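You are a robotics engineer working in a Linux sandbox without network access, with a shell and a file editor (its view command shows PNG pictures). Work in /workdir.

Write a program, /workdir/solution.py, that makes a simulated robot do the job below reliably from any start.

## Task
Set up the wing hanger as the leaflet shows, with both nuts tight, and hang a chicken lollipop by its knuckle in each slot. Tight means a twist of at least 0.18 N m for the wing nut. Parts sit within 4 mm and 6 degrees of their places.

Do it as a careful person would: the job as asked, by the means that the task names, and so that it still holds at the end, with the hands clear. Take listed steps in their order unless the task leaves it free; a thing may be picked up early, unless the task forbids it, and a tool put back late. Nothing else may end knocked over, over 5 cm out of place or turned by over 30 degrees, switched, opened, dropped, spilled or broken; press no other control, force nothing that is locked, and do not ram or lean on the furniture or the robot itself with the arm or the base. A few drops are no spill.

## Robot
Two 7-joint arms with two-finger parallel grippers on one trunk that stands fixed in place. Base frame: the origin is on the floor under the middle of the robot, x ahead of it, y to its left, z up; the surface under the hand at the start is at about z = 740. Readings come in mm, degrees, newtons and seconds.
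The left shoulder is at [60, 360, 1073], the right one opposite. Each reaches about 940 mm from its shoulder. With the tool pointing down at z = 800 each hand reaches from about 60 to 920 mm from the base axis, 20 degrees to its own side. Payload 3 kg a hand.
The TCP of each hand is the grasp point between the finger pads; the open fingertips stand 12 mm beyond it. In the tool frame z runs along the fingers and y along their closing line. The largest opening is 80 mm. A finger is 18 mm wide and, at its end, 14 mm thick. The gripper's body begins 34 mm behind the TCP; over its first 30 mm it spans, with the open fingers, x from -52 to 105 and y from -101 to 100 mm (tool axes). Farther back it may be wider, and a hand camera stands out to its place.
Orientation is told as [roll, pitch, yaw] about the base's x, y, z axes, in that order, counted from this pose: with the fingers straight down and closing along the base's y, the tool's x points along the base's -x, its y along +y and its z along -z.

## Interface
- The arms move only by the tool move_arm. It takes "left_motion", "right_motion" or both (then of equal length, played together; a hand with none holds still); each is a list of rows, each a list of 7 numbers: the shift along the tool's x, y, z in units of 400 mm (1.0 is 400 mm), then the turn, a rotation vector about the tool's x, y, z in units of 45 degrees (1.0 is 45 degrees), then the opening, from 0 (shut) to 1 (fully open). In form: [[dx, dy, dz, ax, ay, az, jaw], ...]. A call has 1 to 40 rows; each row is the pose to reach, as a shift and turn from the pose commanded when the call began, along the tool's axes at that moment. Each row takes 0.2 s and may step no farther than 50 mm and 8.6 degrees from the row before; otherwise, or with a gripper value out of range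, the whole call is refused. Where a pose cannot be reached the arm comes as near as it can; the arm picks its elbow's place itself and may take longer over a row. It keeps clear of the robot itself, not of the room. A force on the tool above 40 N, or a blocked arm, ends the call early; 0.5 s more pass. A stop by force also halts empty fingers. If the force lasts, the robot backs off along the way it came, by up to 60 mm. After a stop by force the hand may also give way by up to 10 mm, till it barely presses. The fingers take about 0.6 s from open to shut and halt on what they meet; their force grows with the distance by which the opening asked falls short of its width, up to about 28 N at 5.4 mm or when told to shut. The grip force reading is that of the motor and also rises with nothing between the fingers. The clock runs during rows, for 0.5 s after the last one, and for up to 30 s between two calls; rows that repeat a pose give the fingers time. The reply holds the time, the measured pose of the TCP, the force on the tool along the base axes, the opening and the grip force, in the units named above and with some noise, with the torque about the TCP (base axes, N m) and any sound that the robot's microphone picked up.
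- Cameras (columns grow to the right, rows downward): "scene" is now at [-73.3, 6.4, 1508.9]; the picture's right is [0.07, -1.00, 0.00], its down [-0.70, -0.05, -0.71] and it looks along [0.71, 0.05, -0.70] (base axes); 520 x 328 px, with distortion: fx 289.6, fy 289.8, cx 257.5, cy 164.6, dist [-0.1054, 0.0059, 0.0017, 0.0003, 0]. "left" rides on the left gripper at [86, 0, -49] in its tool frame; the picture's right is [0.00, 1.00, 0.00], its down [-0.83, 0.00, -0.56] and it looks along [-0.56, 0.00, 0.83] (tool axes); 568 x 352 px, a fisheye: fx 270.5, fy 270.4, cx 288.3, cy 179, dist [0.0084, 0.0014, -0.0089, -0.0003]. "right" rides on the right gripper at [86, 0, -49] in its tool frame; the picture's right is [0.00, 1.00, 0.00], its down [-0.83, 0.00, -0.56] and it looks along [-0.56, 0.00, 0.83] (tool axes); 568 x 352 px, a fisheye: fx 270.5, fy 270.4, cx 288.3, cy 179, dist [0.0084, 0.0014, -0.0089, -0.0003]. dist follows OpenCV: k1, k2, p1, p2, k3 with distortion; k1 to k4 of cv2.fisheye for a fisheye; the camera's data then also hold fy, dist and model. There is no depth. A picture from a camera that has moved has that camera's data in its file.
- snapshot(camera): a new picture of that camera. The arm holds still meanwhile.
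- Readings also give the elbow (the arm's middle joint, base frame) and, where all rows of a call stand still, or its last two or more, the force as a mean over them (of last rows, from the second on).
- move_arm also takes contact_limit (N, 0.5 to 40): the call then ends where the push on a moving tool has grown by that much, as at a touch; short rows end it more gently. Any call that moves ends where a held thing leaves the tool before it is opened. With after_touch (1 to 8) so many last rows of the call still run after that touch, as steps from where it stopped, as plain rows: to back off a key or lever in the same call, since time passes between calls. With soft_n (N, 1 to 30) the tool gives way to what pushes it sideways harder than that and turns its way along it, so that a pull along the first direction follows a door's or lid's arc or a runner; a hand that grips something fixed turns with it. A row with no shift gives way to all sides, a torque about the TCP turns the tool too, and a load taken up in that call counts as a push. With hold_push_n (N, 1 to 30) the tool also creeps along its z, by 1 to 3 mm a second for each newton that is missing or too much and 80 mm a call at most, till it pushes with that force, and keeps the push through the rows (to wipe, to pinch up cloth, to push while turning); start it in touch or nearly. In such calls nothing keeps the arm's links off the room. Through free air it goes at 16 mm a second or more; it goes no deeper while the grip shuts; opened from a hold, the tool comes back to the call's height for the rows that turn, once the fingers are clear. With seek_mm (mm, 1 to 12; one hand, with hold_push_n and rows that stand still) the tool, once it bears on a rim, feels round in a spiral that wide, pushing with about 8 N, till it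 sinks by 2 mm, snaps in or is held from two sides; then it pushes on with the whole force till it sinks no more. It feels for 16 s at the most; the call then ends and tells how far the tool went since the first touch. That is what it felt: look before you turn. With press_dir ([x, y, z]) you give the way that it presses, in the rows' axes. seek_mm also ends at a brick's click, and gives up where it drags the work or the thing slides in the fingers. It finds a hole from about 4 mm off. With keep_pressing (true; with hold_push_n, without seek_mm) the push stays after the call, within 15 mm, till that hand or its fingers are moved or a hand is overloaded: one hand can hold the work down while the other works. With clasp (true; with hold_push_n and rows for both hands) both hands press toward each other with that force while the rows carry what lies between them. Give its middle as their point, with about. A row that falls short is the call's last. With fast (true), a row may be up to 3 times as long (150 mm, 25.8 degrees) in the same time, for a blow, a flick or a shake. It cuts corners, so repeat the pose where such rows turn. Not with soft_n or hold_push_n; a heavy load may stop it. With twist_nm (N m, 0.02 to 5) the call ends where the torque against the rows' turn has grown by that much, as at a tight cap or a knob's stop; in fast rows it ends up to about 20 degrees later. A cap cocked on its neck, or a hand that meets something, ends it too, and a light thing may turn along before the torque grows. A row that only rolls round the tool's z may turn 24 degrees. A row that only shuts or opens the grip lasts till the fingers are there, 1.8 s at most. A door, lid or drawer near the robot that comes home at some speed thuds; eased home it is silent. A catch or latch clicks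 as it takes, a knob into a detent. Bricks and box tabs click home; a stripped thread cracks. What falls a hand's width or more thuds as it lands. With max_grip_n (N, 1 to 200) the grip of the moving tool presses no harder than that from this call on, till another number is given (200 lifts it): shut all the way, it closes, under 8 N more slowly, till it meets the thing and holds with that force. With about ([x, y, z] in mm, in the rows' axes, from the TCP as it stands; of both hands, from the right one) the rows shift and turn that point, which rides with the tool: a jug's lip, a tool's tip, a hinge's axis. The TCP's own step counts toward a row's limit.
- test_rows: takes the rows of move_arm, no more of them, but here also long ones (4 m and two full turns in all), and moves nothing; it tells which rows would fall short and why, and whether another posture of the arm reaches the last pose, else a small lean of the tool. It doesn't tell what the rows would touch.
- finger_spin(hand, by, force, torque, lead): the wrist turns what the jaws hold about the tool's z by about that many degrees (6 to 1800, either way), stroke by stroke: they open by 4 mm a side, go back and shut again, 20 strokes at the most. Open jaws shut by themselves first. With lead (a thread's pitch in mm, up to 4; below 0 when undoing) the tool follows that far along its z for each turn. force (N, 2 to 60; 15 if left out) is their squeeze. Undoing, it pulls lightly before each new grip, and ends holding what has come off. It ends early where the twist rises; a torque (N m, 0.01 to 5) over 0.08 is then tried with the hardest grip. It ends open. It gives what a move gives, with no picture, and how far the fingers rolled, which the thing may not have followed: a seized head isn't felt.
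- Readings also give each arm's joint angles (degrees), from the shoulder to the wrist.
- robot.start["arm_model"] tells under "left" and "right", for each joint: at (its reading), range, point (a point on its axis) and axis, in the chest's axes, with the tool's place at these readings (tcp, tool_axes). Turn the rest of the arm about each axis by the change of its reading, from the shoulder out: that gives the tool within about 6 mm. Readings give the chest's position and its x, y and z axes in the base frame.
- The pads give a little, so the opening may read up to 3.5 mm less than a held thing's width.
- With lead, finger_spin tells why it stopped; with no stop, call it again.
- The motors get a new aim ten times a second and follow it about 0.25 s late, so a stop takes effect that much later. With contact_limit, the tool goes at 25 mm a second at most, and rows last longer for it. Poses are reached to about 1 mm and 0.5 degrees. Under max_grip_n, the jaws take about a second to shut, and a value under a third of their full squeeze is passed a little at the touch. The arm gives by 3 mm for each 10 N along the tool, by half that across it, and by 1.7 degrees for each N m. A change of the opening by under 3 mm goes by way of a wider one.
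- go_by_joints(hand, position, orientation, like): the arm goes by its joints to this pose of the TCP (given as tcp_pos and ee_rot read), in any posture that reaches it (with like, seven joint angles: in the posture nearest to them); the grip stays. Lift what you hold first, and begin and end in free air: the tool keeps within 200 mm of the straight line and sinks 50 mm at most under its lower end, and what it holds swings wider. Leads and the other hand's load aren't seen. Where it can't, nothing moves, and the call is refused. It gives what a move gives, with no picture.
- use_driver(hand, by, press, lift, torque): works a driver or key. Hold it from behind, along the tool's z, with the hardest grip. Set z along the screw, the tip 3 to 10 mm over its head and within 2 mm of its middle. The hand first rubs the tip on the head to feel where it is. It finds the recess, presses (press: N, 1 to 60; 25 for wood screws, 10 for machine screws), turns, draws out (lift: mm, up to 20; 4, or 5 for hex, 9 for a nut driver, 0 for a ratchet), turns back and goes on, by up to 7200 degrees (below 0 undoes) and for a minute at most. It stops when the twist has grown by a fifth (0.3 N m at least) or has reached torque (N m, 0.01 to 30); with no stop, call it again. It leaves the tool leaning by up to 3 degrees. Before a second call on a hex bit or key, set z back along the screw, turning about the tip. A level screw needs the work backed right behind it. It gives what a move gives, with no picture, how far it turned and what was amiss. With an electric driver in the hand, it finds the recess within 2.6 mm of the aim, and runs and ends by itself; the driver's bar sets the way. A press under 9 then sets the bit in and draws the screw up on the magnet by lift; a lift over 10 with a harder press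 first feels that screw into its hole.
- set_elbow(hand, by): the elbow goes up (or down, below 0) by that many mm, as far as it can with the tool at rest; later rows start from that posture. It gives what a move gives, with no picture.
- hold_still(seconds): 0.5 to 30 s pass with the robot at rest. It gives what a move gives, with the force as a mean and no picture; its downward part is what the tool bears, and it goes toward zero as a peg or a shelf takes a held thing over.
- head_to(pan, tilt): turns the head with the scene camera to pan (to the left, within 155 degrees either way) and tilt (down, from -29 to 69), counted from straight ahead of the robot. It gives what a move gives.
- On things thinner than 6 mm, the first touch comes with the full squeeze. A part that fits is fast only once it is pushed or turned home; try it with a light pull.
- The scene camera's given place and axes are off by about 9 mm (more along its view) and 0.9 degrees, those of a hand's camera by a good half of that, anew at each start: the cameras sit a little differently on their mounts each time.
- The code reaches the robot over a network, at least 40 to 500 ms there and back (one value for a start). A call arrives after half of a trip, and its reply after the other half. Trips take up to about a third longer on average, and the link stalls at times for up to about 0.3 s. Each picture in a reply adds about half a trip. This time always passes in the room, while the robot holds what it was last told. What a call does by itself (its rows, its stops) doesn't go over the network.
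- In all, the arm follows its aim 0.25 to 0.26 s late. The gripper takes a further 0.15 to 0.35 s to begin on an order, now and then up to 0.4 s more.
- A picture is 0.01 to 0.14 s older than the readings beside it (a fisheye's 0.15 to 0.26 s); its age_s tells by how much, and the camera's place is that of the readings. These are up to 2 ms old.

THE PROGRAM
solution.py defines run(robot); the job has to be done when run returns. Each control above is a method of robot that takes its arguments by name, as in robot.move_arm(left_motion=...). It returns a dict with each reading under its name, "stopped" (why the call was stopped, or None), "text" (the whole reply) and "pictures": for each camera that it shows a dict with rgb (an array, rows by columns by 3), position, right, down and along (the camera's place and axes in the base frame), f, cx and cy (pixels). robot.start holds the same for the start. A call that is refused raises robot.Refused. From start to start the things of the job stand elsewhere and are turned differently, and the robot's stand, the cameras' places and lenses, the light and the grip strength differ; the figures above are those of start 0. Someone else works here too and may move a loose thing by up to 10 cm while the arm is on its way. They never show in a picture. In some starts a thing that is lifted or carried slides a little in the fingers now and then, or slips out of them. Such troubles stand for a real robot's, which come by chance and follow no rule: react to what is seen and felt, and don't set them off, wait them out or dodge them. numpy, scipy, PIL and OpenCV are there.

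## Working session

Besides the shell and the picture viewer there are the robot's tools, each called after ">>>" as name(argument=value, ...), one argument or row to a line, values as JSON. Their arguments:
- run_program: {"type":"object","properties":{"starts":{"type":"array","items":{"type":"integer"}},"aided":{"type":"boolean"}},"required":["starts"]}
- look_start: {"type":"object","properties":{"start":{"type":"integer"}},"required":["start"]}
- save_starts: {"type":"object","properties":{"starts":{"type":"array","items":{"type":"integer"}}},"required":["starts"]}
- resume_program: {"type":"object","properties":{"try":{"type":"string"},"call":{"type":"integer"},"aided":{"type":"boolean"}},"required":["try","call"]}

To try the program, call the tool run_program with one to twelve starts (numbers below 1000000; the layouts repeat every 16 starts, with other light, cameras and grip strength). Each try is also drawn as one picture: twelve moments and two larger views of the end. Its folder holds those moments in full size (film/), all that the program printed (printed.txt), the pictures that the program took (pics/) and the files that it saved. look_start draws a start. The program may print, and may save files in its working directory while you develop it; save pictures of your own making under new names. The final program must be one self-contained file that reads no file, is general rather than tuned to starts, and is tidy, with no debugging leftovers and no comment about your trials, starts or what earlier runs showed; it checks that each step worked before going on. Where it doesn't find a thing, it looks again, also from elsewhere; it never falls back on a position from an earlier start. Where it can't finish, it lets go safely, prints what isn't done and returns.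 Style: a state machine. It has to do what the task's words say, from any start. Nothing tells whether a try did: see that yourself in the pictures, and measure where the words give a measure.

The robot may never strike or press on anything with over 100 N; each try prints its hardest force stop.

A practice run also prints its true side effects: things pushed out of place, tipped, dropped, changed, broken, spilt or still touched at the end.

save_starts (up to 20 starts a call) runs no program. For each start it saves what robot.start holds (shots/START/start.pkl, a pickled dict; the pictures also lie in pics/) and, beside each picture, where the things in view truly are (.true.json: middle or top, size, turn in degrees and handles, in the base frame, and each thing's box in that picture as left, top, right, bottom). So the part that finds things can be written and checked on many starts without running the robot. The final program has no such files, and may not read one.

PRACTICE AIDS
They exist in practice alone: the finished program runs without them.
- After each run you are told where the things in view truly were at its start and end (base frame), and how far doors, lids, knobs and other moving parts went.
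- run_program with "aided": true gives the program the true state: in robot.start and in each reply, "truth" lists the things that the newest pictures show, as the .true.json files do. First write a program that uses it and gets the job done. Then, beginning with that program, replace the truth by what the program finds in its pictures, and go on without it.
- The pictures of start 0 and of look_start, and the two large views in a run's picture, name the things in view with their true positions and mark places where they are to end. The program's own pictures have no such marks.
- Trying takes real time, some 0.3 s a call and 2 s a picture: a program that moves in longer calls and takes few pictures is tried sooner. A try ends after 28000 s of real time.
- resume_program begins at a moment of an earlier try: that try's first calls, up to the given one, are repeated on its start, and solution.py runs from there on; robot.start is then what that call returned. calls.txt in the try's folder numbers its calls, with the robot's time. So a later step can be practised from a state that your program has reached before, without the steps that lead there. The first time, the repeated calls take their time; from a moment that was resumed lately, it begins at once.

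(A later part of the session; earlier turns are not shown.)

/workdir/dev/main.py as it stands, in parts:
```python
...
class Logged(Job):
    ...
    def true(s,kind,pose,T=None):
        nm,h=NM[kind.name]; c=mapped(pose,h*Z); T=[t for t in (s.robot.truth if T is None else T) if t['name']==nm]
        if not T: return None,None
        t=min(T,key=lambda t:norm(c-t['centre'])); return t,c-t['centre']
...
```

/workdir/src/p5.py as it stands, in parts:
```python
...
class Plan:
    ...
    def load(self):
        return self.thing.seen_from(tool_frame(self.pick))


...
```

>>> run_program(
  starts=[99,104,107],
)

```text
start 99: the program ran to its end; ended at 1303 s after 759 calls; force stops 0; side effects: none; picture: runs/037_start99/film.png
truly, at the start (base frame, mm): hanger post middle [685.0, 225.0, 808.0], turned -90.0 degrees; hanger post middle [755.0, 225.0, 808.0], turned -90.0 degrees; slotted rail middle [580.0, 50.0, 761.0], turned -90.0 degrees; chicken lollipop middle [574.0, -362.0, 792.0], turned -45.0 degrees; chicken lollipop middle [637.0, -300.0, 796.0], turned -90.0 degrees; chicken lollipop middle [715.0, -358.0, 792.0], turned -138.0 degrees; chicken lollipop middle [787.0, -361.0, 792.0], turned -78.0 degrees; chicken lollipop middle [569.0, -230.0, 796.0], turned -90.0 degrees; chicken lollipop middle [599.0, -156.0, 792.0], turned 171.0 degrees; chicken lollipop middle [684.0, -220.0, 796.0], turned 149.0 degrees; chicken lollipop middle [760.0, -272.0, 796.0], turned 150.0 degrees; wing nut middle [536.0, 263.0, 760.0], turned 1.0 degrees; wing nut middle [494.0, 287.0, 750.0], turned -84.0 degrees; steel dish middle [670.0, -265.0, 756.0], turned -90.0 degrees; yellow prep board middle [670.0, 10.0, 755.0], turned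 -90.0 degrees; drip pan middle [730.0, 10.0, 766.0], turned -90.0 degrees
truly, at the end (base frame, mm): hanger post middle [730.0, -114.0, 812.0], turned -93.0 degrees; hanger post middle [730.0, 136.0, 812.0], turned -93.0 degrees; slotted rail middle [729.0, 10.0, 865.0], turned -90.0 degrees; chicken lollipop middle [703.0, -60.0, 832.0], turned -45.0 degrees; chicken lollipop middle [703.0, 79.0, 832.0], turned -85.0 degrees; chicken lollipop middle [703.0, 33.0, 832.0], turned -138.0 degrees; chicken lollipop middle [703.0, -14.0, 832.0], turned -79.0 degrees; chicken lollipop middle [756.0, 32.0, 832.0], turned -45.0 degrees; chicken lollipop middle [756.0, 78.0, 832.0], turned 141.0 degrees; chicken lollipop middle [756.0, -14.0, 832.0], turned 120.0 degrees; chicken lollipop middle [756.0, -59.0, 832.0], turned 149.0 degrees; wing nut middle [730.0, 136.0, 868.0], turned -43.0 degrees; wing nut middle [730.0, -114.0, 868.0], turned 10.0 degrees; steel dish middle [670.0, -265.0, 756.0], turned -90.0 degrees
the right wing nut: the nut is not where it was seen
the right wing nut: the nut is not where it was seen
The hanger is set up and every slot holds a lollipop.

start 104: the program ran to its end; ended at 1079 s after 641 calls; force stops 0; side effects: none; picture: runs/037_start104/film.png
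truly, at the start (base frame, mm): hanger post middle [635.0, 275.0, 808.0], turned -90.0 degrees; hanger post middle [705.0, 275.0, 808.0], turned -90.0 degrees; slotted rail middle [530.0, 100.0, 761.0], turned -90.0 degrees; chicken lollipop middle [440.0, -234.0, 782.0], turned -1.0 degrees; chicken lollipop middle [587.0, -250.0, 796.0], turned -90.0 degrees; chicken lollipop middle [654.0, -250.0, 796.0], turned -90.0 degrees; chicken lollipop middle [734.0, -333.0, 788.0], turned -77.0 degrees; chicken lollipop middle [503.0, -206.0, 796.0], turned -179.0 degrees; chicken lollipop middle [587.0, -120.0, 792.0], turned 101.0 degrees; chicken lollipop middle [654.0, -180.0, 796.0], turned -90.0 degrees; chicken lollipop middle [721.0, -180.0, 796.0], turned -90.0 degrees; wing nut middle [424.0, 278.0, 750.0], turned 81.0 degrees; wing nut middle [570.0, 381.0, 760.0], turned -168.0 degrees; steel dish middle [620.0, -215.0, 756.0], turned -90.0 degrees; brown drumette middle [770.0, -388.0, 758.0], turned -176.0 degrees; yellow prep board middle [620.0, 60.0, 755.0], turned -90.0 degrees
truly, at the end (base frame, mm): hanger post middle [680.0, -64.0, 812.0], turned -93.0 degrees; hanger post middle [681.0, 186.0, 812.0], turned -94.0 degrees; slotted rail middle [680.0, 60.0, 865.0], turned -90.0 degrees; chicken lollipop middle [654.0, 83.0, 832.0], turned -1.0 degrees; chicken lollipop middle [708.0, 38.0, 832.0], turned -90.0 degrees; chicken lollipop middle [706.0, -9.0, 832.0], turned -121.0 degrees; chicken lollipop middle [653.0, -9.0, 832.0], turned -78.0 degrees; chicken lollipop middle [706.0, 84.0, 832.0], turned -179.0 degrees; chicken lollipop middle [706.0, 128.0, 832.0], turned 86.0 degrees; chicken lollipop middle [653.0, 130.0, 832.0], turned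 -135.0 degrees; chicken lollipop middle [654.0, 37.0, 832.0], turned -30.0 degrees; wing nut middle [680.0, -64.0, 868.0], turned -59.0 degrees; wing nut middle [681.0, 186.0, 868.0], turned 137.0 degrees; steel dish middle [620.0, -215.0, 756.0], turned -90.0 degrees
The hanger is set up and every slot holds a lollipop.

start 107: the program ran to its end; ended at 1346 s after 701 calls; force stops 0; side effects: none; picture: runs/037_start107/film.png
truly, at the start (base frame, mm): hanger post middle [685.0, 275.0, 808.0], turned -90.0 degrees; hanger post middle [755.0, 275.0, 808.0], turned -90.0 degrees; slotted rail middle [580.0, 100.0, 761.0], turned -90.0 degrees; chicken lollipop middle [581.0, -204.0, 796.0], turned 102.0 degrees; chicken lollipop middle [644.0, -266.0, 796.0], turned 112.0 degrees; chicken lollipop middle [704.0, -250.0, 796.0], turned -90.0 degrees; chicken lollipop middle [788.0, -267.0, 796.0], turned -37.0 degrees; chicken lollipop middle [526.0, -100.0, 792.0], turned 6.0 degrees; chicken lollipop middle [637.0, -180.0, 796.0], turned -90.0 degrees; chicken lollipop middle [687.0, -171.0, 796.0], turned 0.0 degrees; chicken lollipop middle [790.0, -169.0, 796.0], turned 144.0 degrees; wing nut middle [535.0, 275.0, 760.0], turned 136.0 degrees; wing nut middle [547.0, 380.0, 760.0], turned 85.0 degrees; steel dish middle [670.0, -215.0, 756.0], turned -90.0 degrees; yellow prep board middle [670.0, 60.0, 755.0], turned -90.0 degrees; drip pan middle [730.0, 60.0, 766.0], turned -90.0 degrees
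truly, at the end (base frame, mm): hanger post middle [729.0, -64.0, 812.0], turned -92.0 degrees; hanger post middle [730.0, 186.0, 812.0], turned -94.0 degrees; slotted rail middle [730.0, 62.0, 865.0], turned -91.0 degrees; chicken lollipop middle [756.0, 39.0, 832.0], turned 101.0 degrees; chicken lollipop middle [755.0, -6.0, 832.0], turned 110.0 degrees; chicken lollipop middle [704.0, 86.0, 832.0], turned -76.0 degrees; chicken lollipop middle [705.0, 132.0, 832.0], turned -38.0 degrees; chicken lollipop middle [757.0, 130.0, 832.0], turned 6.0 degrees; chicken lollipop middle [757.0, 85.0, 832.0], turned -77.0 degrees; chicken lollipop middle [703.0, 40.0, 832.0], turned -31.0 degrees; chicken lollipop middle [702.0, -7.0, 832.0], turned -157.0 degrees; wing nut middle [729.0, -64.0, 868.0], turned 105.0 degrees; wing nut middle [730.0, 186.0, 868.0], turned -39.0 degrees
The hanger is set up and every slot holds a lollipop.
```

View /workdir/runs/037_start99/film.png

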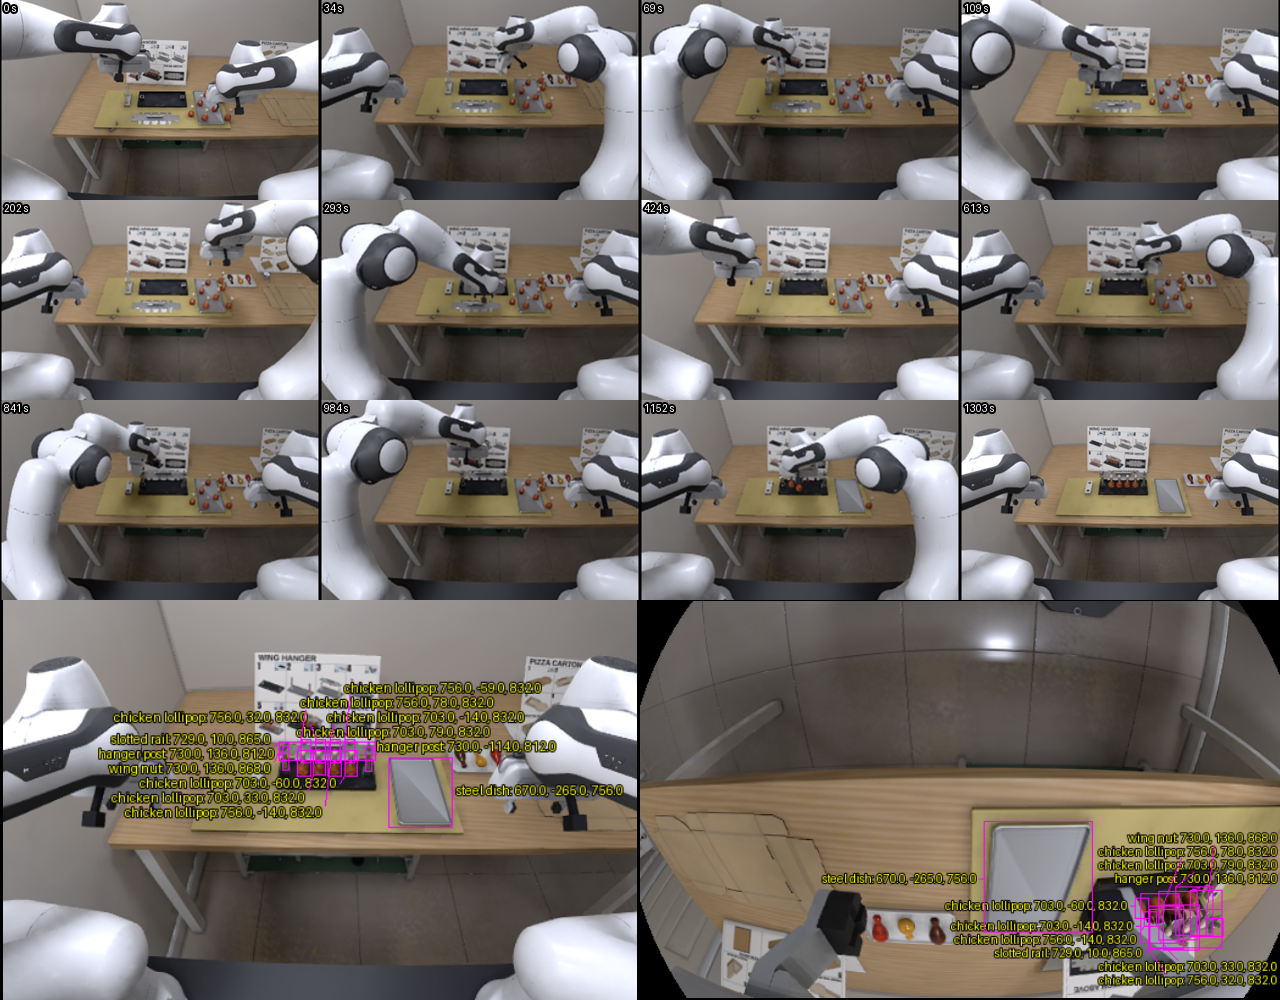

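```bash
cd /workdir; ls runs/037_start99 runs/037_start99/film; cat runs/037_start99/printed.txt; ls runs/037_start99/pics | wc -l
```

```text
runs/037_start99:
calls.txt
film
film.png
pics
printed.txt
solution.py

runs/037_start99/film:
00_0s.png
01_34s.png
02_69s.png
03_109s.png
04_202s.png
05_293s.png
06_424s.png
07_613s.png
08_841s.png
09_984s.png
10_1152s.png
11_1303s.png
the right wing nut: the nut is not where it was seen
the right wing nut: the nut is not where it was seen
The hanger is set up and every slot holds a lollipop.
262
```

>>> run_program(
  starts=[96,98,110,111],
)

```text
start 96: the program ran to its end; ended at 1626 s after 599 calls; force stops 0; side effects: none; picture: runs/038_start96/film.png
truly, at the start (base frame, mm): hanger post middle [685.0, 275.0, 808.0], turned -90.0 degrees; hanger post middle [755.0, 275.0, 808.0], turned -90.0 degrees; slotted rail middle [580.0, 100.0, 761.0], turned -90.0 degrees; chicken lollipop middle [603.0, -252.0, 796.0], turned 78.0 degrees; chicken lollipop middle [629.0, -311.0, 792.0], turned 30.0 degrees; chicken lollipop middle [704.0, -250.0, 796.0], turned -90.0 degrees; chicken lollipop middle [735.0, -349.0, 782.0], turned -114.0 degrees; chicken lollipop middle [584.0, -121.0, 792.0], turned -141.0 degrees; chicken lollipop middle [637.0, -180.0, 796.0], turned -90.0 degrees; chicken lollipop middle [704.0, -180.0, 796.0], turned -90.0 degrees; chicken lollipop middle [775.0, -227.0, 796.0], turned -87.0 degrees; wing nut middle [542.0, 283.0, 760.0], turned -149.0 degrees; wing nut middle [615.0, 459.0, 747.0], turned 179.0 degrees; steel dish middle [670.0, -215.0, 756.0], turned -90.0 degrees; brown drumette middle [820.0, -388.0, 758.0], turned -176.0 degrees; yellow prep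 board middle [670.0, 60.0, 755.0], turned -90.0 degrees
truly, at the end (base frame, mm): hanger post middle [735.0, -64.0, 812.0], turned -92.0 degrees; hanger post middle [731.0, 186.0, 812.0], turned -179.0 degrees; slotted rail middle [733.0, 61.0, 865.0], turned -89.0 degrees; chicken lollipop middle [603.0, -252.0, 796.0], turned 78.0 degrees; chicken lollipop middle [629.0, -311.0, 792.0], turned 30.0 degrees; chicken lollipop middle [704.0, -250.0, 796.0], turned -90.0 degrees; chicken lollipop middle [735.0, -349.0, 782.0], turned -114.0 degrees; chicken lollipop middle [584.0, -121.0, 792.0], turned -141.0 degrees; chicken lollipop middle [637.0, -180.0, 796.0], turned -90.0 degrees; chicken lollipop middle [704.0, -180.0, 796.0], turned -90.0 degrees; chicken lollipop middle [775.0, -227.0, 796.0], turned -87.0 degrees; wing nut middle [637.0, -107.0, 757.0], turned -17.0 degrees; wing nut middle [735.0, -64.0, 868.0], turned 10.0 degrees
the left post: the post slipped out
the right wing nut: the nut slipped out
the right wing nut: it is not in its place
the left wing nut: no nut is to be found within reach
the left wing nut: no nut is to be found within reach
the left wing nut: no nut is to be found within reach
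Not done: the left wing nut, the lollipop in far slot 1, the lollipop in far slot 2, the lollipop in far slot 3, the lollipop in far slot 4, the lollipop in near slot 1, the lollipop in near slot 2, the lollipop in near slot 3, the lollipop in near slot 4

start 98: the program ran to its end; ended at 1248 s after 791 calls; force stops 0; side effects: none; picture: runs/038_start98/film.png
truly, at the start (base frame, mm): hanger post middle [635.0, 175.0, 808.0], turned -90.0 degrees; hanger post middle [705.0, 175.0, 808.0], turned -90.0 degrees; slotted rail middle [522.0, -42.0, 761.0], turned 86.0 degrees; chicken lollipop middle [501.0, -444.0, 782.0], turned -100.0 degrees; chicken lollipop middle [605.0, -512.0, 754.0], turned -36.0 degrees; chicken lollipop middle [654.0, -350.0, 796.0], turned -90.0 degrees; chicken lollipop middle [902.0, -427.0, 754.0], turned -38.0 degrees; chicken lollipop middle [520.0, -280.0, 796.0], turned -90.0 degrees; chicken lollipop middle [587.0, -280.0, 796.0], turned -90.0 degrees; chicken lollipop middle [648.0, -222.0, 792.0], turned -172.0 degrees; chicken lollipop middle [706.0, -283.0, 796.0], turned 172.0 degrees; wing nut middle [514.0, 159.0, 760.0], turned -160.0 degrees; wing nut middle [461.0, 263.0, 760.0], turned 24.0 degrees; steel dish middle [620.0, -315.0, 756.0], turned -90.0 degrees; drip pan middle [680.0, -40.0, 766.0], turned -90.0 degrees; yellow prep board middle [620.0, -40.0, 755.0], turned -90.0 degrees
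truly, at the end (base frame, mm): hanger post middle [679.0, -165.0, 812.0], turned -93.0 degrees; hanger post middle [680.0, 85.0, 812.0], turned -93.0 degrees; slotted rail middle [680.0, -39.0, 865.0], turned 90.0 degrees; chicken lollipop middle [654.0, 31.0, 832.0], turned -101.0 degrees; chicken lollipop middle [653.0, -61.0, 832.0], turned -124.0 degrees; chicken lollipop middle [706.0, -17.0, 832.0], turned -90.0 degrees; chicken lollipop middle [654.0, -108.0, 832.0], turned 159.0 degrees; chicken lollipop middle [706.0, -61.0, 832.0], turned -90.0 degrees; chicken lollipop middle [707.0, 29.0, 832.0], turned -61.0 degrees; chicken lollipop middle [654.0, -16.0, 832.0], turned 158.0 degrees; chicken lollipop middle [707.0, -108.0, 832.0], turned 112.0 degrees; wing nut middle [680.0, -165.0, 868.0], turned -175.0 degrees; wing nut middle [680.0, 85.0, 868.0], turned -44.0 degrees; steel dish middle [620.0, -315.0, 756.0], turned -90.0 degrees
The hanger is set up and every slot holds a lollipop.

start 110: the program ran to its end; ended at 1308 s after 507 calls; force stops 1, the hardest at 41 N; side effects: none; picture: runs/038_start110/film.png
truly, at the start (base frame, mm): hanger post middle [635.0, 225.0, 808.0], turned -90.0 degrees; hanger post middle [705.0, 225.0, 808.0], turned -90.0 degrees; slotted rail middle [530.0, 50.0, 761.0], turned -90.0 degrees; chicken lollipop middle [503.0, -295.0, 796.0], turned 85.0 degrees; chicken lollipop middle [561.0, -367.0, 792.0], turned -112.0 degrees; chicken lollipop middle [667.0, -394.0, 782.0], turned -155.0 degrees; chicken lollipop middle [749.0, -358.0, 792.0], turned -34.0 degrees; chicken lollipop middle [512.0, -170.0, 792.0], turned -100.0 degrees; chicken lollipop middle [600.0,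 -272.0, 796.0], turned -178.0 degrees; chicken lollipop middle [654.0, -230.0, 796.0], turned -90.0 degrees; chicken lollipop middle [866.0, -235.0, 754.0], turned 93.0 degrees; wing nut middle [443.0, 223.0, 747.0], turned 89.0 degrees; wing nut middle [461.0, 373.0, 760.0], turned 110.0 degrees; steel dish middle [620.0, -265.0, 756.0], turned -90.0 degrees; yellow prep board middle [620.0, 10.0, 755.0], turned -90.0 degrees; drip pan middle [680.0, 10.0, 766.0], turned -90.0 degrees
truly, at the end (base frame, mm): hanger post middle [680.0, -115.0, 812.0], turned -93.0 degrees; hanger post middle [680.0, 135.0, 812.0], turned -90.0 degrees; slotted rail middle [680.0, 9.0, 865.0], turned -90.0 degrees; chicken lollipop middle [503.0, -295.0, 796.0], turned 85.0 degrees; chicken lollipop middle [561.0, -367.0, 792.0], turned -112.0 degrees; chicken lollipop middle [667.0, -394.0, 782.0], turned -155.0 degrees; chicken lollipop middle [749.0, -358.0, 792.0], turned -34.0 degrees; chicken lollipop middle [512.0, -170.0, 792.0], turned -100.0 degrees; chicken lollipop middle [600.0, -272.0, 796.0], turned -178.0 degrees; chicken lollipop middle [654.0, -230.0, 796.0], turned -90.0 degrees; chicken lollipop middle [866.0, -235.0, 754.0], turned 93.0 degrees; wing nut middle [449.0, 223.0, 752.0], turned 0.0 degrees; wing nut middle [680.0, -115.0, 868.0], turned 120.0 degrees; steel dish middle [620.0, -265.0, 756.0], turned -90.0 degrees
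the left wing nut: the fingers missed the nut
the left wing nut: the nut has been moved
the left wing nut: the nut is not where it was seen
the left wing nut: no nut is to be found within reach
the left wing nut: no nut is to be found within reach
the left wing nut: no nut is to be found within reach
Not done: the left wing nut, the lollipop in far slot 1, the lollipop in far slot 2, the lollipop in far slot 3, the lollipop in far slot 4, the lollipop in near slot 1, the lollipop in near slot 2, the lollipop in near slot 3, the lollipop in near slot 4

start 111: the program ran to its end; ended at 1377 s after 766 calls; force stops 0; side effects: none; picture: runs/038_start111/film.png
truly, at the start (base frame, mm): hanger post middle [635.0, 325.0, 808.0], turned -90.0 degrees; hanger post middle [705.0, 325.0, 808.0], turned -90.0 degrees; slotted rail middle [534.0, 246.0, 761.0], turned -99.0 degrees; chicken lollipop middle [520.0, -200.0, 796.0], turned -90.0 degrees; chicken lollipop middle [587.0, -200.0, 796.0], turned -90.0 degrees; chicken lollipop middle [654.0, -200.0, 796.0], turned -90.0 degrees; chicken lollipop middle [872.0, -184.0, 754.0], turned -79.0 degrees; chicken lollipop middle [516.0, -110.0, 796.0], turned 95.0 degrees; chicken lollipop middle [618.0, -68.0, 792.0], turned 81.0 degrees; chicken lollipop middle [654.0, -130.0, 796.0], turned -90.0 degrees; chicken lollipop middle [721.0, -130.0, 796.0], turned -90.0 degrees; wing nut middle [488.0, 427.0, 760.0], turned 32.0 degrees; wing nut middle [544.0, 506.0, 747.0], turned 174.0 degrees; steel dish middle [620.0, -165.0, 756.0], turned -90.0 degrees; yellow prep board middle [620.0, 110.0, 755.0], turned -90.0 degrees; drip pan middle [680.0, 110.0, 766.0], turned -90.0 degrees
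truly, at the end (base frame, mm): hanger post middle [679.0, -14.0, 812.0], turned -94.0 degrees; hanger post middle [682.0, 237.0, 812.0], turned -92.0 degrees; slotted rail middle [680.0, 112.0, 865.0], turned 90.0 degrees; chicken lollipop middle [706.0, 43.0, 832.0], turned -90.0 degrees; chicken lollipop middle [707.0, 134.0, 832.0], turned -90.0 degrees; chicken lollipop middle [654.0, 134.0, 832.0], turned -89.0 degrees; chicken lollipop middle [653.0, 42.0, 832.0], turned -56.0 degrees; chicken lollipop middle [707.0, 181.0, 832.0], turned 94.0 degrees; chicken lollipop middle [654.0, 182.0, 832.0], turned 51.0 degrees; chicken lollipop middle [706.0, 90.0, 832.0], turned -151.0 degrees; chicken lollipop middle [654.0, 89.0, 832.0], turned -30.0 degrees; wing nut middle [680.0, -14.0, 868.0], turned -58.0 degrees; wing nut middle [682.0, 237.0, 868.0], turned -28.0 degrees; steel dish middle [620.0, -164.0, 756.0], turned -90.0 degrees
the left wing nut: the fingers missed the nut's wings
The hanger is set up and every slot holds a lollipop.
```

```bash
cd /workdir; ls runs/038_start96/pics | grep png | tail -70 | tr '\n' ' '; echo; ls runs/038_start110/pics | grep png | tail -70 | tr '\n' ' '; cat mont.py | head -30; cat dev/d3.py; cat dev/rec.py; cat dev/part.py
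```

```text
258_left.png 260_left.png 282_right.png 285_right.png 287_right.png 299_right.png 313_right.png 315_right.png 321_right.png 323_right.png 331_left.png 333_left.png 338_left.png 362_left.png 364_left.png 367_left.png 393_right.png 395_right.png 397_right.png 407_right.png 494_right.png 496_right.png 503_left.png 505_left.png 508_left.png 510_left.png 513_left.png 515_left.png 517_left.png 519_left.png 523_left.png 525_left.png 528_left.png 530_left.png 536_right.png 539_right.png 541_right.png 543_right.png 552_left.png 554_left.png 556_left.png 562_left.png 571_left.png 573_left.png 575_left.png 577_left.png 580_left.png 583_left.png 585_left.png 587_left.png 594_right.png 596_right.png 599_right.png 601_right.png 610_left.png 612_left.png 615_left.png 618_left.png 621_left.png 623_left.png 625_left.png 627_left.png 630_left.png 634_left.png 636_left.png 638_left.png 644_right.png 646_right.png 648_right.png 650_right.png 
218_left.png 224_left.png 236_left.png 252_left.png 326_left.png 328_left.png 331_left.png 333_left.png 336_left.png 350_left.png 352_left.png 355_left.png 357_left.png 364_right.png 367_right.png 379_right.png 393_left.png 395_left.png 398_left.png 400_left.png 405_left.png 407_left.png 409_left.png 412_left.png 414_left.png 416_left.png 420_left.png 422_left.png 424_left.png 426_left.png 430_left.png 432_left.png 435_left.png 437_left.png 445_right.png 447_right.png 450_right.png 452_right.png 461_left.png 463_left.png 466_left.png 469_left.png 474_left.png 476_left.png 479_left.png 481_left.png 484_left.png 487_left.png 490_left.png 492_left.png 498_right.png 500_right.png 502_right.png 504_right.png 513_left.png 515_left.png 517_left.png 519_left.png 522_left.png 524_left.png 527_left.png 529_left.png 532_left.png 535_left.png 537_left.png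 539_left.png 545_right.png 547_right.png 549_right.png 551_right.png import sys
from PIL import Image
def mont(files,out,cols=2,sc=1.4,crop=None):
    ims=[Image.open(f).convert('RGB') for f in files]
    if crop: ims=[i.crop(crop) for i in ims]
    w=int(max(i.width for i in ims)*sc); h=int(max(i.height for i in ims)*sc)
    rows=(len(ims)+cols-1)//cols
    W=Image.new('RGB',(w*cols,h*rows))
    for k,i in enumerate(ims):
        W.paste(i.resize((int(i.width*sc),int(i.height*sc)),Image.LANCZOS),((k%cols)*w,(k//cols)*h))
    W.save(out)
if __name__=='__main__':
    a=sys.argv[1:]
    crop=None
    if a[0].startswith('c='): crop=tuple(int(x) for x in a.pop(0)[2:].split(','))
    mont(a[3:],a[0],int(a[1]),float(a[2]),crop)
import sys,glob,time,pickle,os; sys.path[:0]=['/workdir/dev']
from sol import *
src=open('/workdir/dev/d2.py').read().split('\n',2)[2]; exec(src)
def tagged(S,key): return [d for d in S if d['tag'].startswith(key)]
"""Dev-only: records pictures with truth, logs calls."""
import pickle, numpy as np
np.set_printoptions(precision=1,suppress=True,linewidth=200)
class Rec:
    def __init__(s,robot,save=True):
        s._r=robot; s.jf=open('joints.txt','w',buffering=1); s.start=robot.start; s.Refused=robot.Refused; s.f=None; s.tag=''; s.job=None; s.n=0; s.calls=0; s.truth=robot.start.get('truth') or []; s.last=robot.start
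    def __getattr__(s,name):
        f=getattr(s._r,name)
        def g(**k):
            try: r=f(**k); s.calls+=1
            except s.Refused as e: print('   REFUSED',name,e); raise
            if name=='test_rows': return r
            if 'time' in r: s.last=r
            if name=='snapshot':
                cam=k['camera']; d=dict(r['pictures'][cam]); T=r.get('truth') or []
                if isinstance(T,dict): T=T.get('things',T)
                s.truth=T; d.update(tag=s.tag,cam=cam,truth=T,call=s.calls,time=s.last['time'])
                if cam!='scene':
                    H=[h for h in s.job.hands if h.side==cam][0]; d.update(pose=H.pose,gap=H.gap,mount=H.mount.copy())
                if s.n%50==0: s.f=open('shots%02d.pkl'%(s.n//50),'wb')
                pickle.dump(d,s.f); s.f.flush()
                s.n+=1
            elif name in('move_arm','go_by_joints'):
                h=k.get('hand') or ('left' if 'left_motion' in k else 'right')
                print(s.calls,s.tag.split()[0] if name=='move_arm' else 'GBJ%.1f'%r['time'],h[0],*r[h+'_tcp_pos'],*r[h+'_ee_rot'][::-1],'G',r[h+'_finger_gap'],r[h+'_finger_force'],'E',*r[h+'_elbow'],'J',*r[h+'_joint angles'],file=s.jf)
                known=('hardest','stops so far','time','left_','right_','chest','head pan','left joints','right joints')
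                ex=[l for l in r['text'].split('\n') if l and not l.startswith(known)]
                ex=[e.replace('the force on the tool changed by as much as was asked','TOUCH').replace('the commanded pose','cmd')[:200 if 'stopped in' not in e else 60] for e in ex]
                if ex: print(f"   [{s.calls}] {r['time']:.0f}s",h[0],r[h+'_tcp_pos'],r[h+'_ee_rot'],'F',r[h+'_ft_force'],'T',r[h+'_ft_torque'],'gap',r[h+'_finger_gap'],'Ey',r[h+'_elbow'][1],'>>',ex)
            return r
        return g
def shots(path):
    import glob; o=[]
    for p in sorted(glob.glob(path+'/shots*.pkl')):
        with open(p,'rb') as f:
            while True:
                try: o.append(pickle.load(f))
                except Exception: break
    return o
"""Dev-only partial tests: righting of lying lollipops, or forced drops of parts."""
import main; from main import *
class Part(Logged):
    mode=None; dropped=()
    def choose(s):
        if s.mode is None:
            L=[t for t in s.room.things(LOLLIPOP) if not t.upright]; T=[t for t in s.robot.start['truth'] if 'lolli' in t['name'] and t['tilt']>20]
            s.mode='lolly' if L or T else 'drop'; print('MODE',s.mode,[(t['centre'],t['yaw']+90) for t in T])
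        if s.mode=='drop':
            if s.room.places[3].plan or s.setbacks>12: return State.FINISH
            return super().choose()
        s.place=s.room.places[5]
        if s.setbacks>0: return State.FINISH
        if s.plan and s.plan.result and s.plan.result.upright and s.plan.result in s.room.loose:
            s.plan=Plan(0,s.plan.hand,s.plan.result,None,s.plan.put,s.plan.put); s.plan.grip=LOLLIPOP.grip; return State.EXAMINE
        L=[t for t in s.room.things(LOLLIPOP) if not t.upright]
        s.plan=min((p for t in L for p in s.planner.rightings(t)),default=None,key=lambda p:p.cost-30*(p.thing is s.examined))
        if s.plan is None: print('no plan',len(L),len(s.room.things(LOLLIPOP))); return State.FINISH
        return State.PICK if s.plan.thing is s.examined else State.EXAMINE
    def tighten(s): s.let_go(s.hand,44); return State.FINISH
    def pick(s):
        st=super().pick(); k=s.plan.thing.kind
        if s.mode=='drop' and k not in s.dropped:
            s.dropped+=(k,); h=s.hand; g=int(s.room.pan[0,3]+s.room.pan[1,3]+5)//10%3
            if g==1: h.move(up(h.aim,40),moved(h.aim,(0,-30,70)))
            if g==2: h.move(level(h.aim,960)); h.move(level(0.5*(h.aim+s.plan.put),960))
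            print('FORCED DROP',k.name,f1(h.pose)); h.grip(h.gap+10); h.grip(0); raise Setback('dropped')
        return st
```

View /workdir/runs/038_start96/film.png

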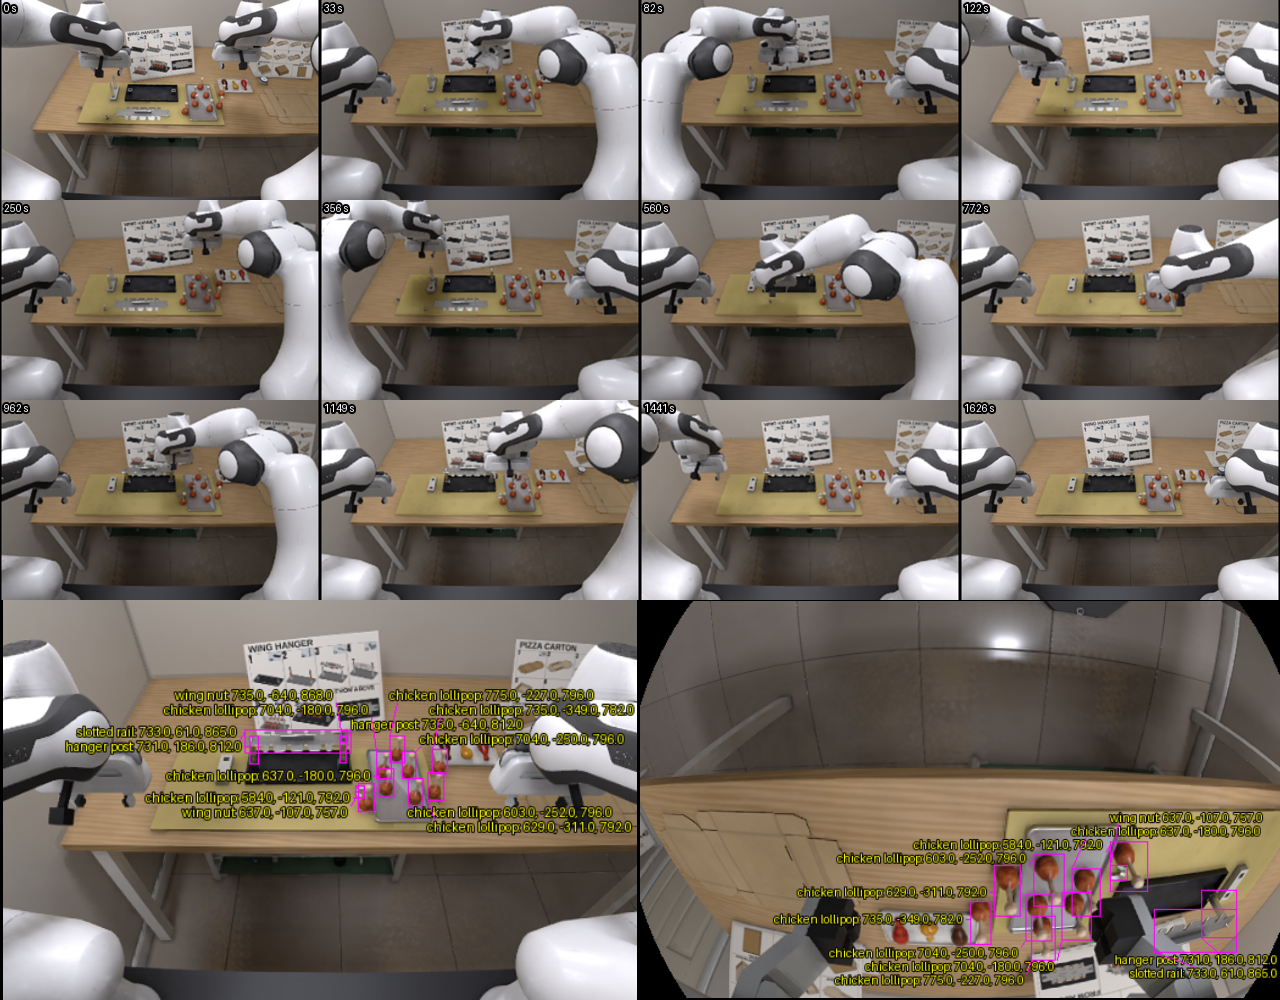

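```bash
cd /workdir && P=runs/038_start110/pics; ls $P | grep png | head -45 | tr '\n' ' '; cat $P/336_left.json; python3 mont.py v/a.png 3 0.85 $P/331_left.png $P/333_left.png $P/336_left.png $P/350_left.png $P/352_left.png $P/355_left.png $P/357_left.png $P/364_right.png $P/367_right.png $P/379_right.png $P/393_left.png $P/395_left.png $P/398_left.png $P/400_left.png $P/405_left.png; cat dev/d2.py
```

```text
000_left.png 000_right.png 000_scene.png 010_scene.png 015_right.png 017_right.png 021_right.png 024_right.png 027_right.png 029_right.png 035_right.png 045_left.png 048_left.png 051_left.png 055_left.png 057_left.png 059_left.png 065_left.png 074_left.png 076_left.png 079_left.png 081_left.png 084_left.png 087_left.png 094_right.png 097_right.png 100_right.png 102_right.png 105_right.png 107_right.png 110_right.png 112_right.png 119_left.png 121_left.png 124_left.png 137_left.png 145_left.png 148_left.png 150_left.png 152_left.png 154_left.png 166_left.png 175_left.png 177_left.png 179_left.png {"position": [345.4, 227.0, 836.7], "right": [0.037, 0.9993, -0.0022], "down": [0.7044, -0.0246, 0.7094], "along": [0.7088, -0.0278, -0.7048], "f": 270.5, "cx": 288.3, "cy": 179.0, "fy": 270.4, "dist": [0.0084, 0.0014, -0.0089, -0.0003], "model": "fisheye", "age_s": 0.182}import sys,glob,time,pickle,os; sys.path[:0]=["/workdir/dev"]
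from sol import *
from rec import shots
from PIL import Image, ImageDraw
np.set_printoptions(precision=1,suppress=True,linewidth=200)
def sheet(ims,out,cols=5):
    ims=[Image.fromarray(i) if isinstance(i,np.ndarray) else i for i in ims]
    w=max(i.width for i in ims); h=max(i.height for i in ims); W=Image.new('RGB',(w*cols,h*((len(ims)+cols-1)//cols)))
    for k,i in enumerate(ims): W.paste(i,((k%cols)*w,(k//cols)*h))
    W.save('/workdir/v/'+out)
def mk(d): return View(d) if d['cam']=='scene' else View(d,d['mount'],d['pose'],d['gap'])
def draw(v,items=(),centre=None,r=None,size=360,label=''):
    if centre is None: M=np.array([[-1.,0,v.size[0]-1],[0,-1,v.size[1]-1]])*size/360; wh=tuple((v.size*size/360).astype(int))
    else:
        u=v.project(np.array(centre[:3],float)); k=size/2/(r*v.focal[0]/np.linalg.norm(np.array(centre[:3])-v.eye))
        M=np.array([[-k,0,size/2+u[0]*k],[0,-k,size/2+u[1]*k]]); wh=(size,size)
    if not v.fisheye: M=-M; M[:,2]+=wh
    im=Image.fromarray(cv2.warpAffine(np.clip(v.rgb*1.25,0,255).astype(np.uint8),M,wh,flags=cv2.INTER_CUBIC)); D=ImageDraw.Draw(im)
    for (shape,pose),col in zip(items,[(0,255,0),(255,0,255),(0,255,255),(0,0,255)]*19):
        if pose is None: continue
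        p,uv,n,s=contour(shape,v,pose)
        for q in uv@M[:,:2].T+M[:,2]: D.ellipse([q[0]-.7,q[1]-.7,q[0]+.7,q[1]+.7],fill=col)
    D.text((2,2),label,fill=(255,255,0)); return im
def tr(d,name,near=None):
    o=[t for t in d['truth'] if name in t['name']]
    if near is None: return o
    return min(o,key=lambda t:np.linalg.norm(np.array(t['centre'])[:len(near)]-near)) if o else None
def panof(S): return np.mean([t['centre'] for t in tr(S[0],'hanger post')],0)+[10,-215,-58]
def runs(p): return sorted(glob.glob('/workdir/runs/%s_*'%p))
def pairs(S,key):
    D=[d for d in S if d['tag'].startswith(key)]; return list(zip(D[::2],D[1::2]))
def scatter(pts,label,size=400):
    im=Image.new('RGB',(size,size),'white'); D=ImageDraw.Draw(im); X=np.array([p[:2] for p in pts],float); lo,hi=X.min(0),X.max(0)
    f=lambda p:(30+(p[0]-lo[0])/(hi[0]-lo[0])*(size-45),size-25-(p[1]-lo[1])/(hi[1]-lo[1])*(size-45))
    for k in range(6):
        v=lo+(hi-lo)*k/5; x,y=f(v); D.line([x,15,x,size-20],fill='#eee'); D.line([25,y,size,y],fill='#eee'); D.text((x-10,size-15),'%.2f'%v[0],fill='black'); D.text((0,y-5),'%.2f'%v[1],fill='black')
    for p in pts: x,y=f(p); D.ellipse([x-2,y-2,x+2,y+2],fill=p[2])
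    D.text((40,2),label,fill='black'); return im
```

View /workdir/v/a.png

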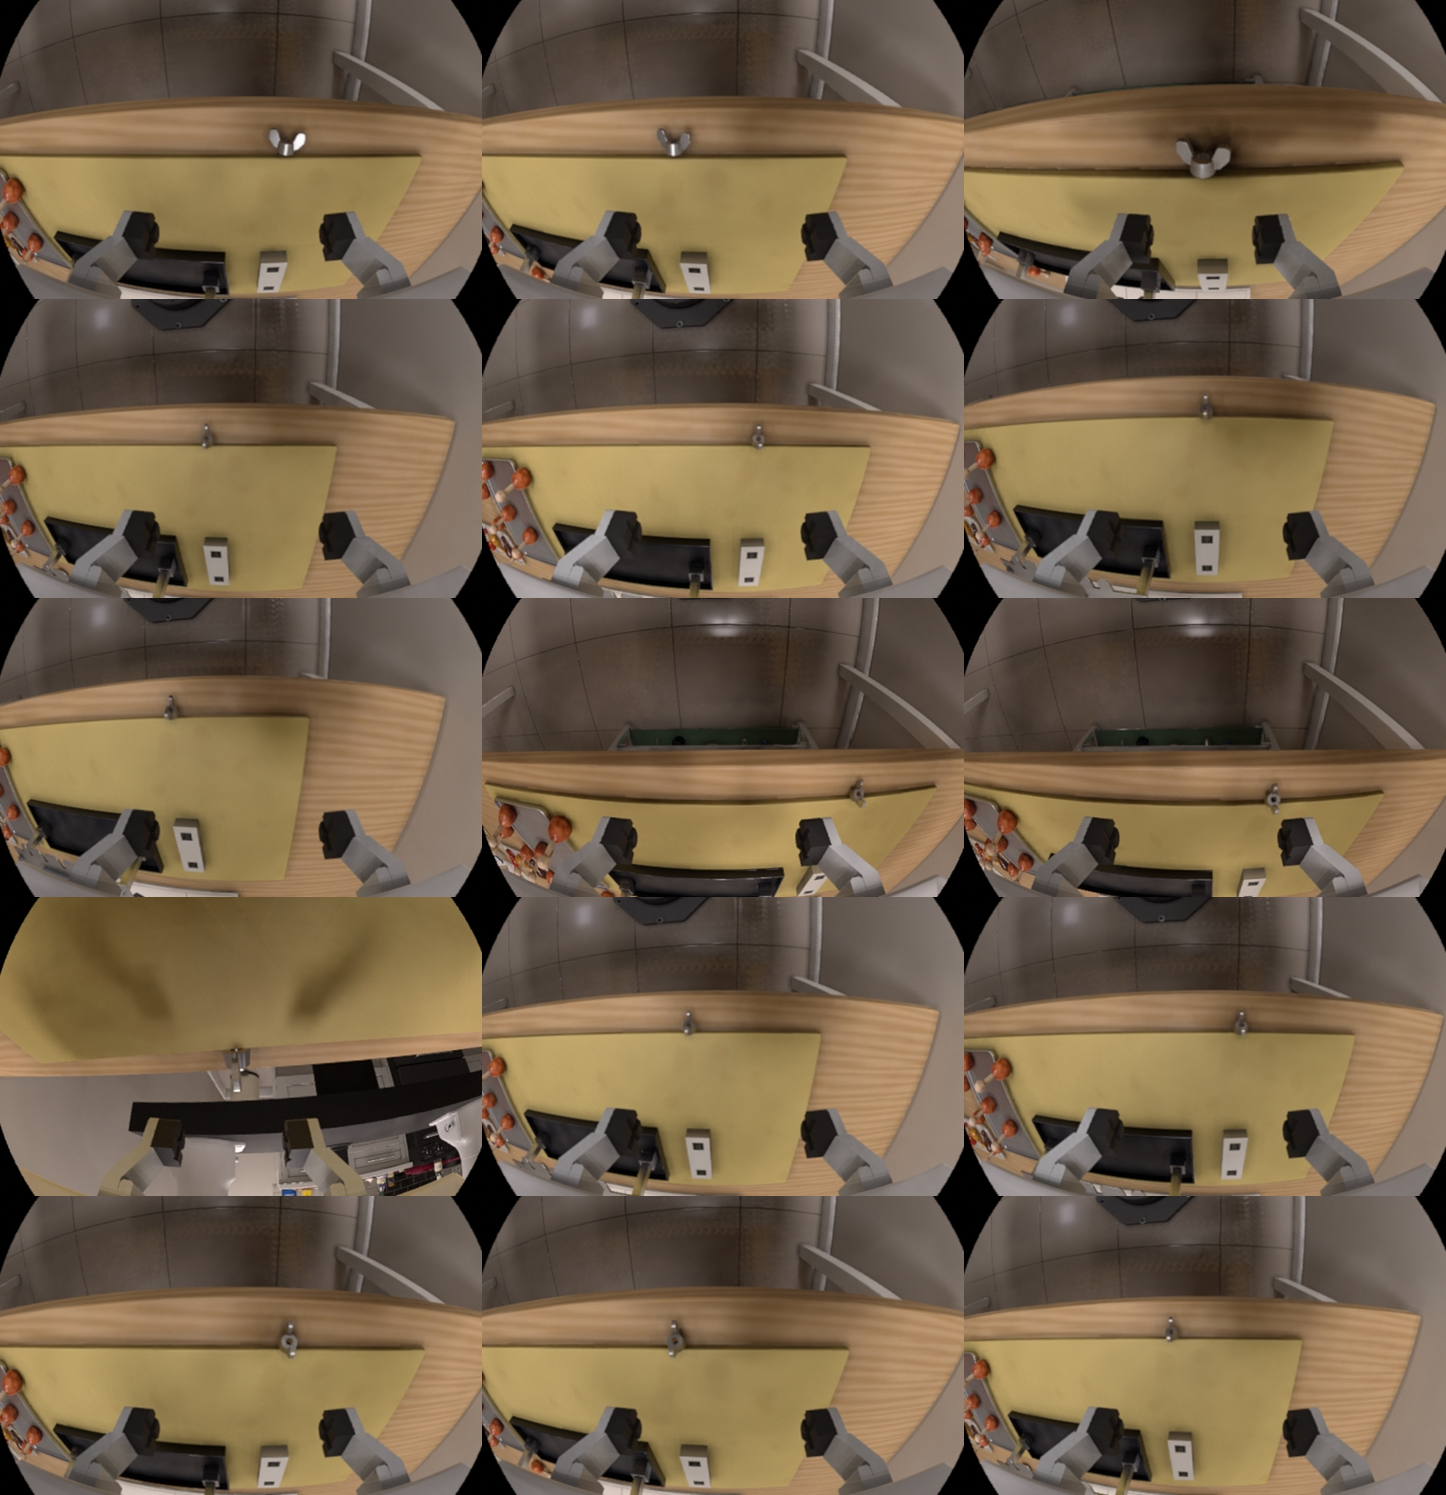

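```bash
cd /workdir && grep -n "left wing nut" -A14 runs/034_start78/log.txt | cut -c1-230 | head -60; sed -n '333,350p' runs/038_start110/calls.txt; python3 - <<'EOF'
import json,glob
for f in sorted(glob.glob('/workdir/shots/*/pics/*scene.true.json'))[:40]:
    T=json.load(open(f)); T=T.get('things',T) if isinstance(T,dict) else T
    b=[t for t in T if 'board' in t['name']]; p=[t for t in T if 'drip' in t['name']]; n=[t for t in T if 'nut' in t['name']]
    print(f.split('/')[3],[(t['centre'],t['size'],t['yaw']) for t in b],[(t['centre'][:2],t['yaw']) for t in p],[(t['centre'],round(t['yaw']),round(t['tilt'])) for t in n if t['centre'][2]<755])
EOF
```

```text
51:541s [299] EXAMINE the left wing nut 
52-   score 0.54 err [1.1 -0.7 -0.3] tilt 94/96
53-550s [305] PICK  left stand [440.1 222.4 746.4 -2.3 -12.6 0.0] > [510.4 230.4 770.2 90.0 58.0 0.0] cost 19
54-   [315] 568s l [439.8, 221.1, 754.0] [0.0, -12.5, -2.3] F [-0.8, 0.6, -0.5] T [0.03, 0.01, 0.01] gap 48.1 Ey 241.0 >> ['stopped in row 2 (left hand): the force on the tool passed i']
55-572s [318] SET_DOWN  
56-   [326] 585s l [511.0, 231.7, 770.3] [-0.2, 57.9, 89.7] F [0.4, -0.2, -0.8] T [0.01, 0.03, -0.01] gap 30.2 Ey 384.8 >> ['stopped in row 11 (left hand): TOUCH; cmd now lies on the ro']
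57:588s [329] EXAMINE the left wing nut 
58-   score 0.54 err [0.1 -0.2 0.3] dyaw 0.4
59-596s [336] PICK  left  [511.1 230.8 773.8 -17.6 0.0 0.0] > [680.3 136.4 881.7 -9.8 0.0 0.0] cost 6
60-614s [348] INSTALL  
61-   hanger 1 moved [1.0 -0.5] 0.1 rail err [1.3 -0.2]  pan err [1.3 0.8]
62-   in hand:  true [0.5 0.5 0.4] tilt 1
63-   [356] 623s l [680.4, 137.7, 894.2] [0.1, 0.2, -9.9] F [-0.5, -0.3, 0.9] T [0.0, -0.01, -0.01] gap 3.4 Ey 282.9 >> ['stopped in row 3 (left hand): TOUCH; cmd now lies on the row']
64-   [357] 625s l [680.2, 137.3, 887.6] [-0.1, -0.2, -10.0] F [0.8, -2.2, 0.3] T [-0.06, -0.04, 0.0] gap 3.4 Ey 286.9 >> ['stopped in row 5 (left hand): TOUCH; cmd now lies on the row']
65-625s [357] TIGHTEN  
66-   [390] 691s l [680.3, 136.3, 883.0] [0.1, -0.2, 60.7] F [-1.6, -2.4, 0.5] T [0.02, 0.01, -0.01] gap 3.4 Ey 256.5 >> ['stopped in row 3 (left hand): the torque grew by the amount ']
67-   twist 0.06
68-726s [417] CHECK  
69-   hanger 2 moved [-0.2 -0.2] 0.2 rail err [0.2 -0.8]  pan err [0.2 0.2]
70-   at nut like 0.31 miss [-0.1 -0.7 1.3] true [0.2 -0.2 1.8] tilt 0
71-728s [421] ADJUST  
333 656.6 s go_by_joints
334 657.5 s go_by_joints
335 659.1 s move_arm
336 660.1 s go_by_joints
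337 661.1 s go_by_joints
338 662.6 s move_arm
339 663.6 s go_by_joints
340 665.6 s move_arm
341 665.7 s snapshot
342 666.8 s move_arm
343 667.7 s move_arm
344 669.1 s move_arm
345 669.9 s go_by_joints
346 671.8 s move_arm
347 673.4 s move_arm
348 674.9 s move_arm
349 676.5 s move_arm
350 678.4 s move_arm
0 [([670.0, 60.0, 755.0], [760.0, 320.0, 30.0], -90.0)] [([730.0, 60.0], -90.0)] [([615.0, 459.0, 747.0], 179, 96)]
1 [([520.0, 10.0, 755.0], [760.0, 320.0, 30.0], -90.0)] [([580.0, 10.0], -90.0)] []
10 [([520.0, 60.0, 755.0], [760.0, 320.0, 30.0], -90.0)] [([580.0, 60.0], -90.0)] []
11 [([670.0, 60.0, 755.0], [760.0, 320.0, 30.0], -90.0)] [([730.0, 60.0], -90.0)] []
12 [] [] [([350.0, 363.0, 750.0], 124, 0)]
13 [([670.0, -40.0, 755.0], [760.0, 320.0, 30.0], -90.0)] [([730.0, -40.0], -90.0)] []
14 [([620.0, 10.0, 755.0], [760.0, 320.0, 30.0], -90.0)] [([680.0, 10.0], -90.0)] [([443.0, 223.0, 747.0], 89, 96)]
15 [([620.0, 110.0, 755.0], [760.0, 320.0, 30.0], -90.0)] [([680.0, 110.0], -90.0)] [([544.0, 506.0, 747.0], 174, 96)]
2 [([620.0, -40.0, 755.0], [760.0, 320.0, 30.0], -90.0)] [([680.0, -40.0], -90.0)] []
3 [([670.0, 10.0, 755.0], [760.0, 320.0, 30.0], -90.0)] [([730.0, 10.0], -90.0)] [([494.0, 287.0, 750.0], -84, 0)]
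4 [([670.0, -90.0, 755.0], [760.0, 320.0, 30.0], -90.0)] [([730.0, -90.0], -90.0)] []
5 [([520.0, 60.0, 755.0], [760.0, 320.0, 30.0], -90.0)] [([580.0, 60.0], -90.0)] []
6 [([620.0, -40.0, 755.0], [760.0, 320.0, 30.0], -90.0)] [([680.0, -40.0], -90.0)] []
7 [([670.0, 10.0, 755.0], [760.0, 320.0, 30.0], -90.0)] [([730.0, 10.0], -90.0)] []
8 [([620.0, 60.0, 755.0], [760.0, 320.0, 30.0], -90.0)] [([680.0, 60.0], -90.0)] [([424.0, 278.0, 750.0], 81, 0)]
9 [([570.0, 10.0, 755.0], [760.0, 320.0, 30.0], -90.0)] [([630.0, 10.0], -90.0)] [([395.0, 268.0, 750.0], -89, 0), ([470.0, 414.0, 747.0], 180, 96)]
```

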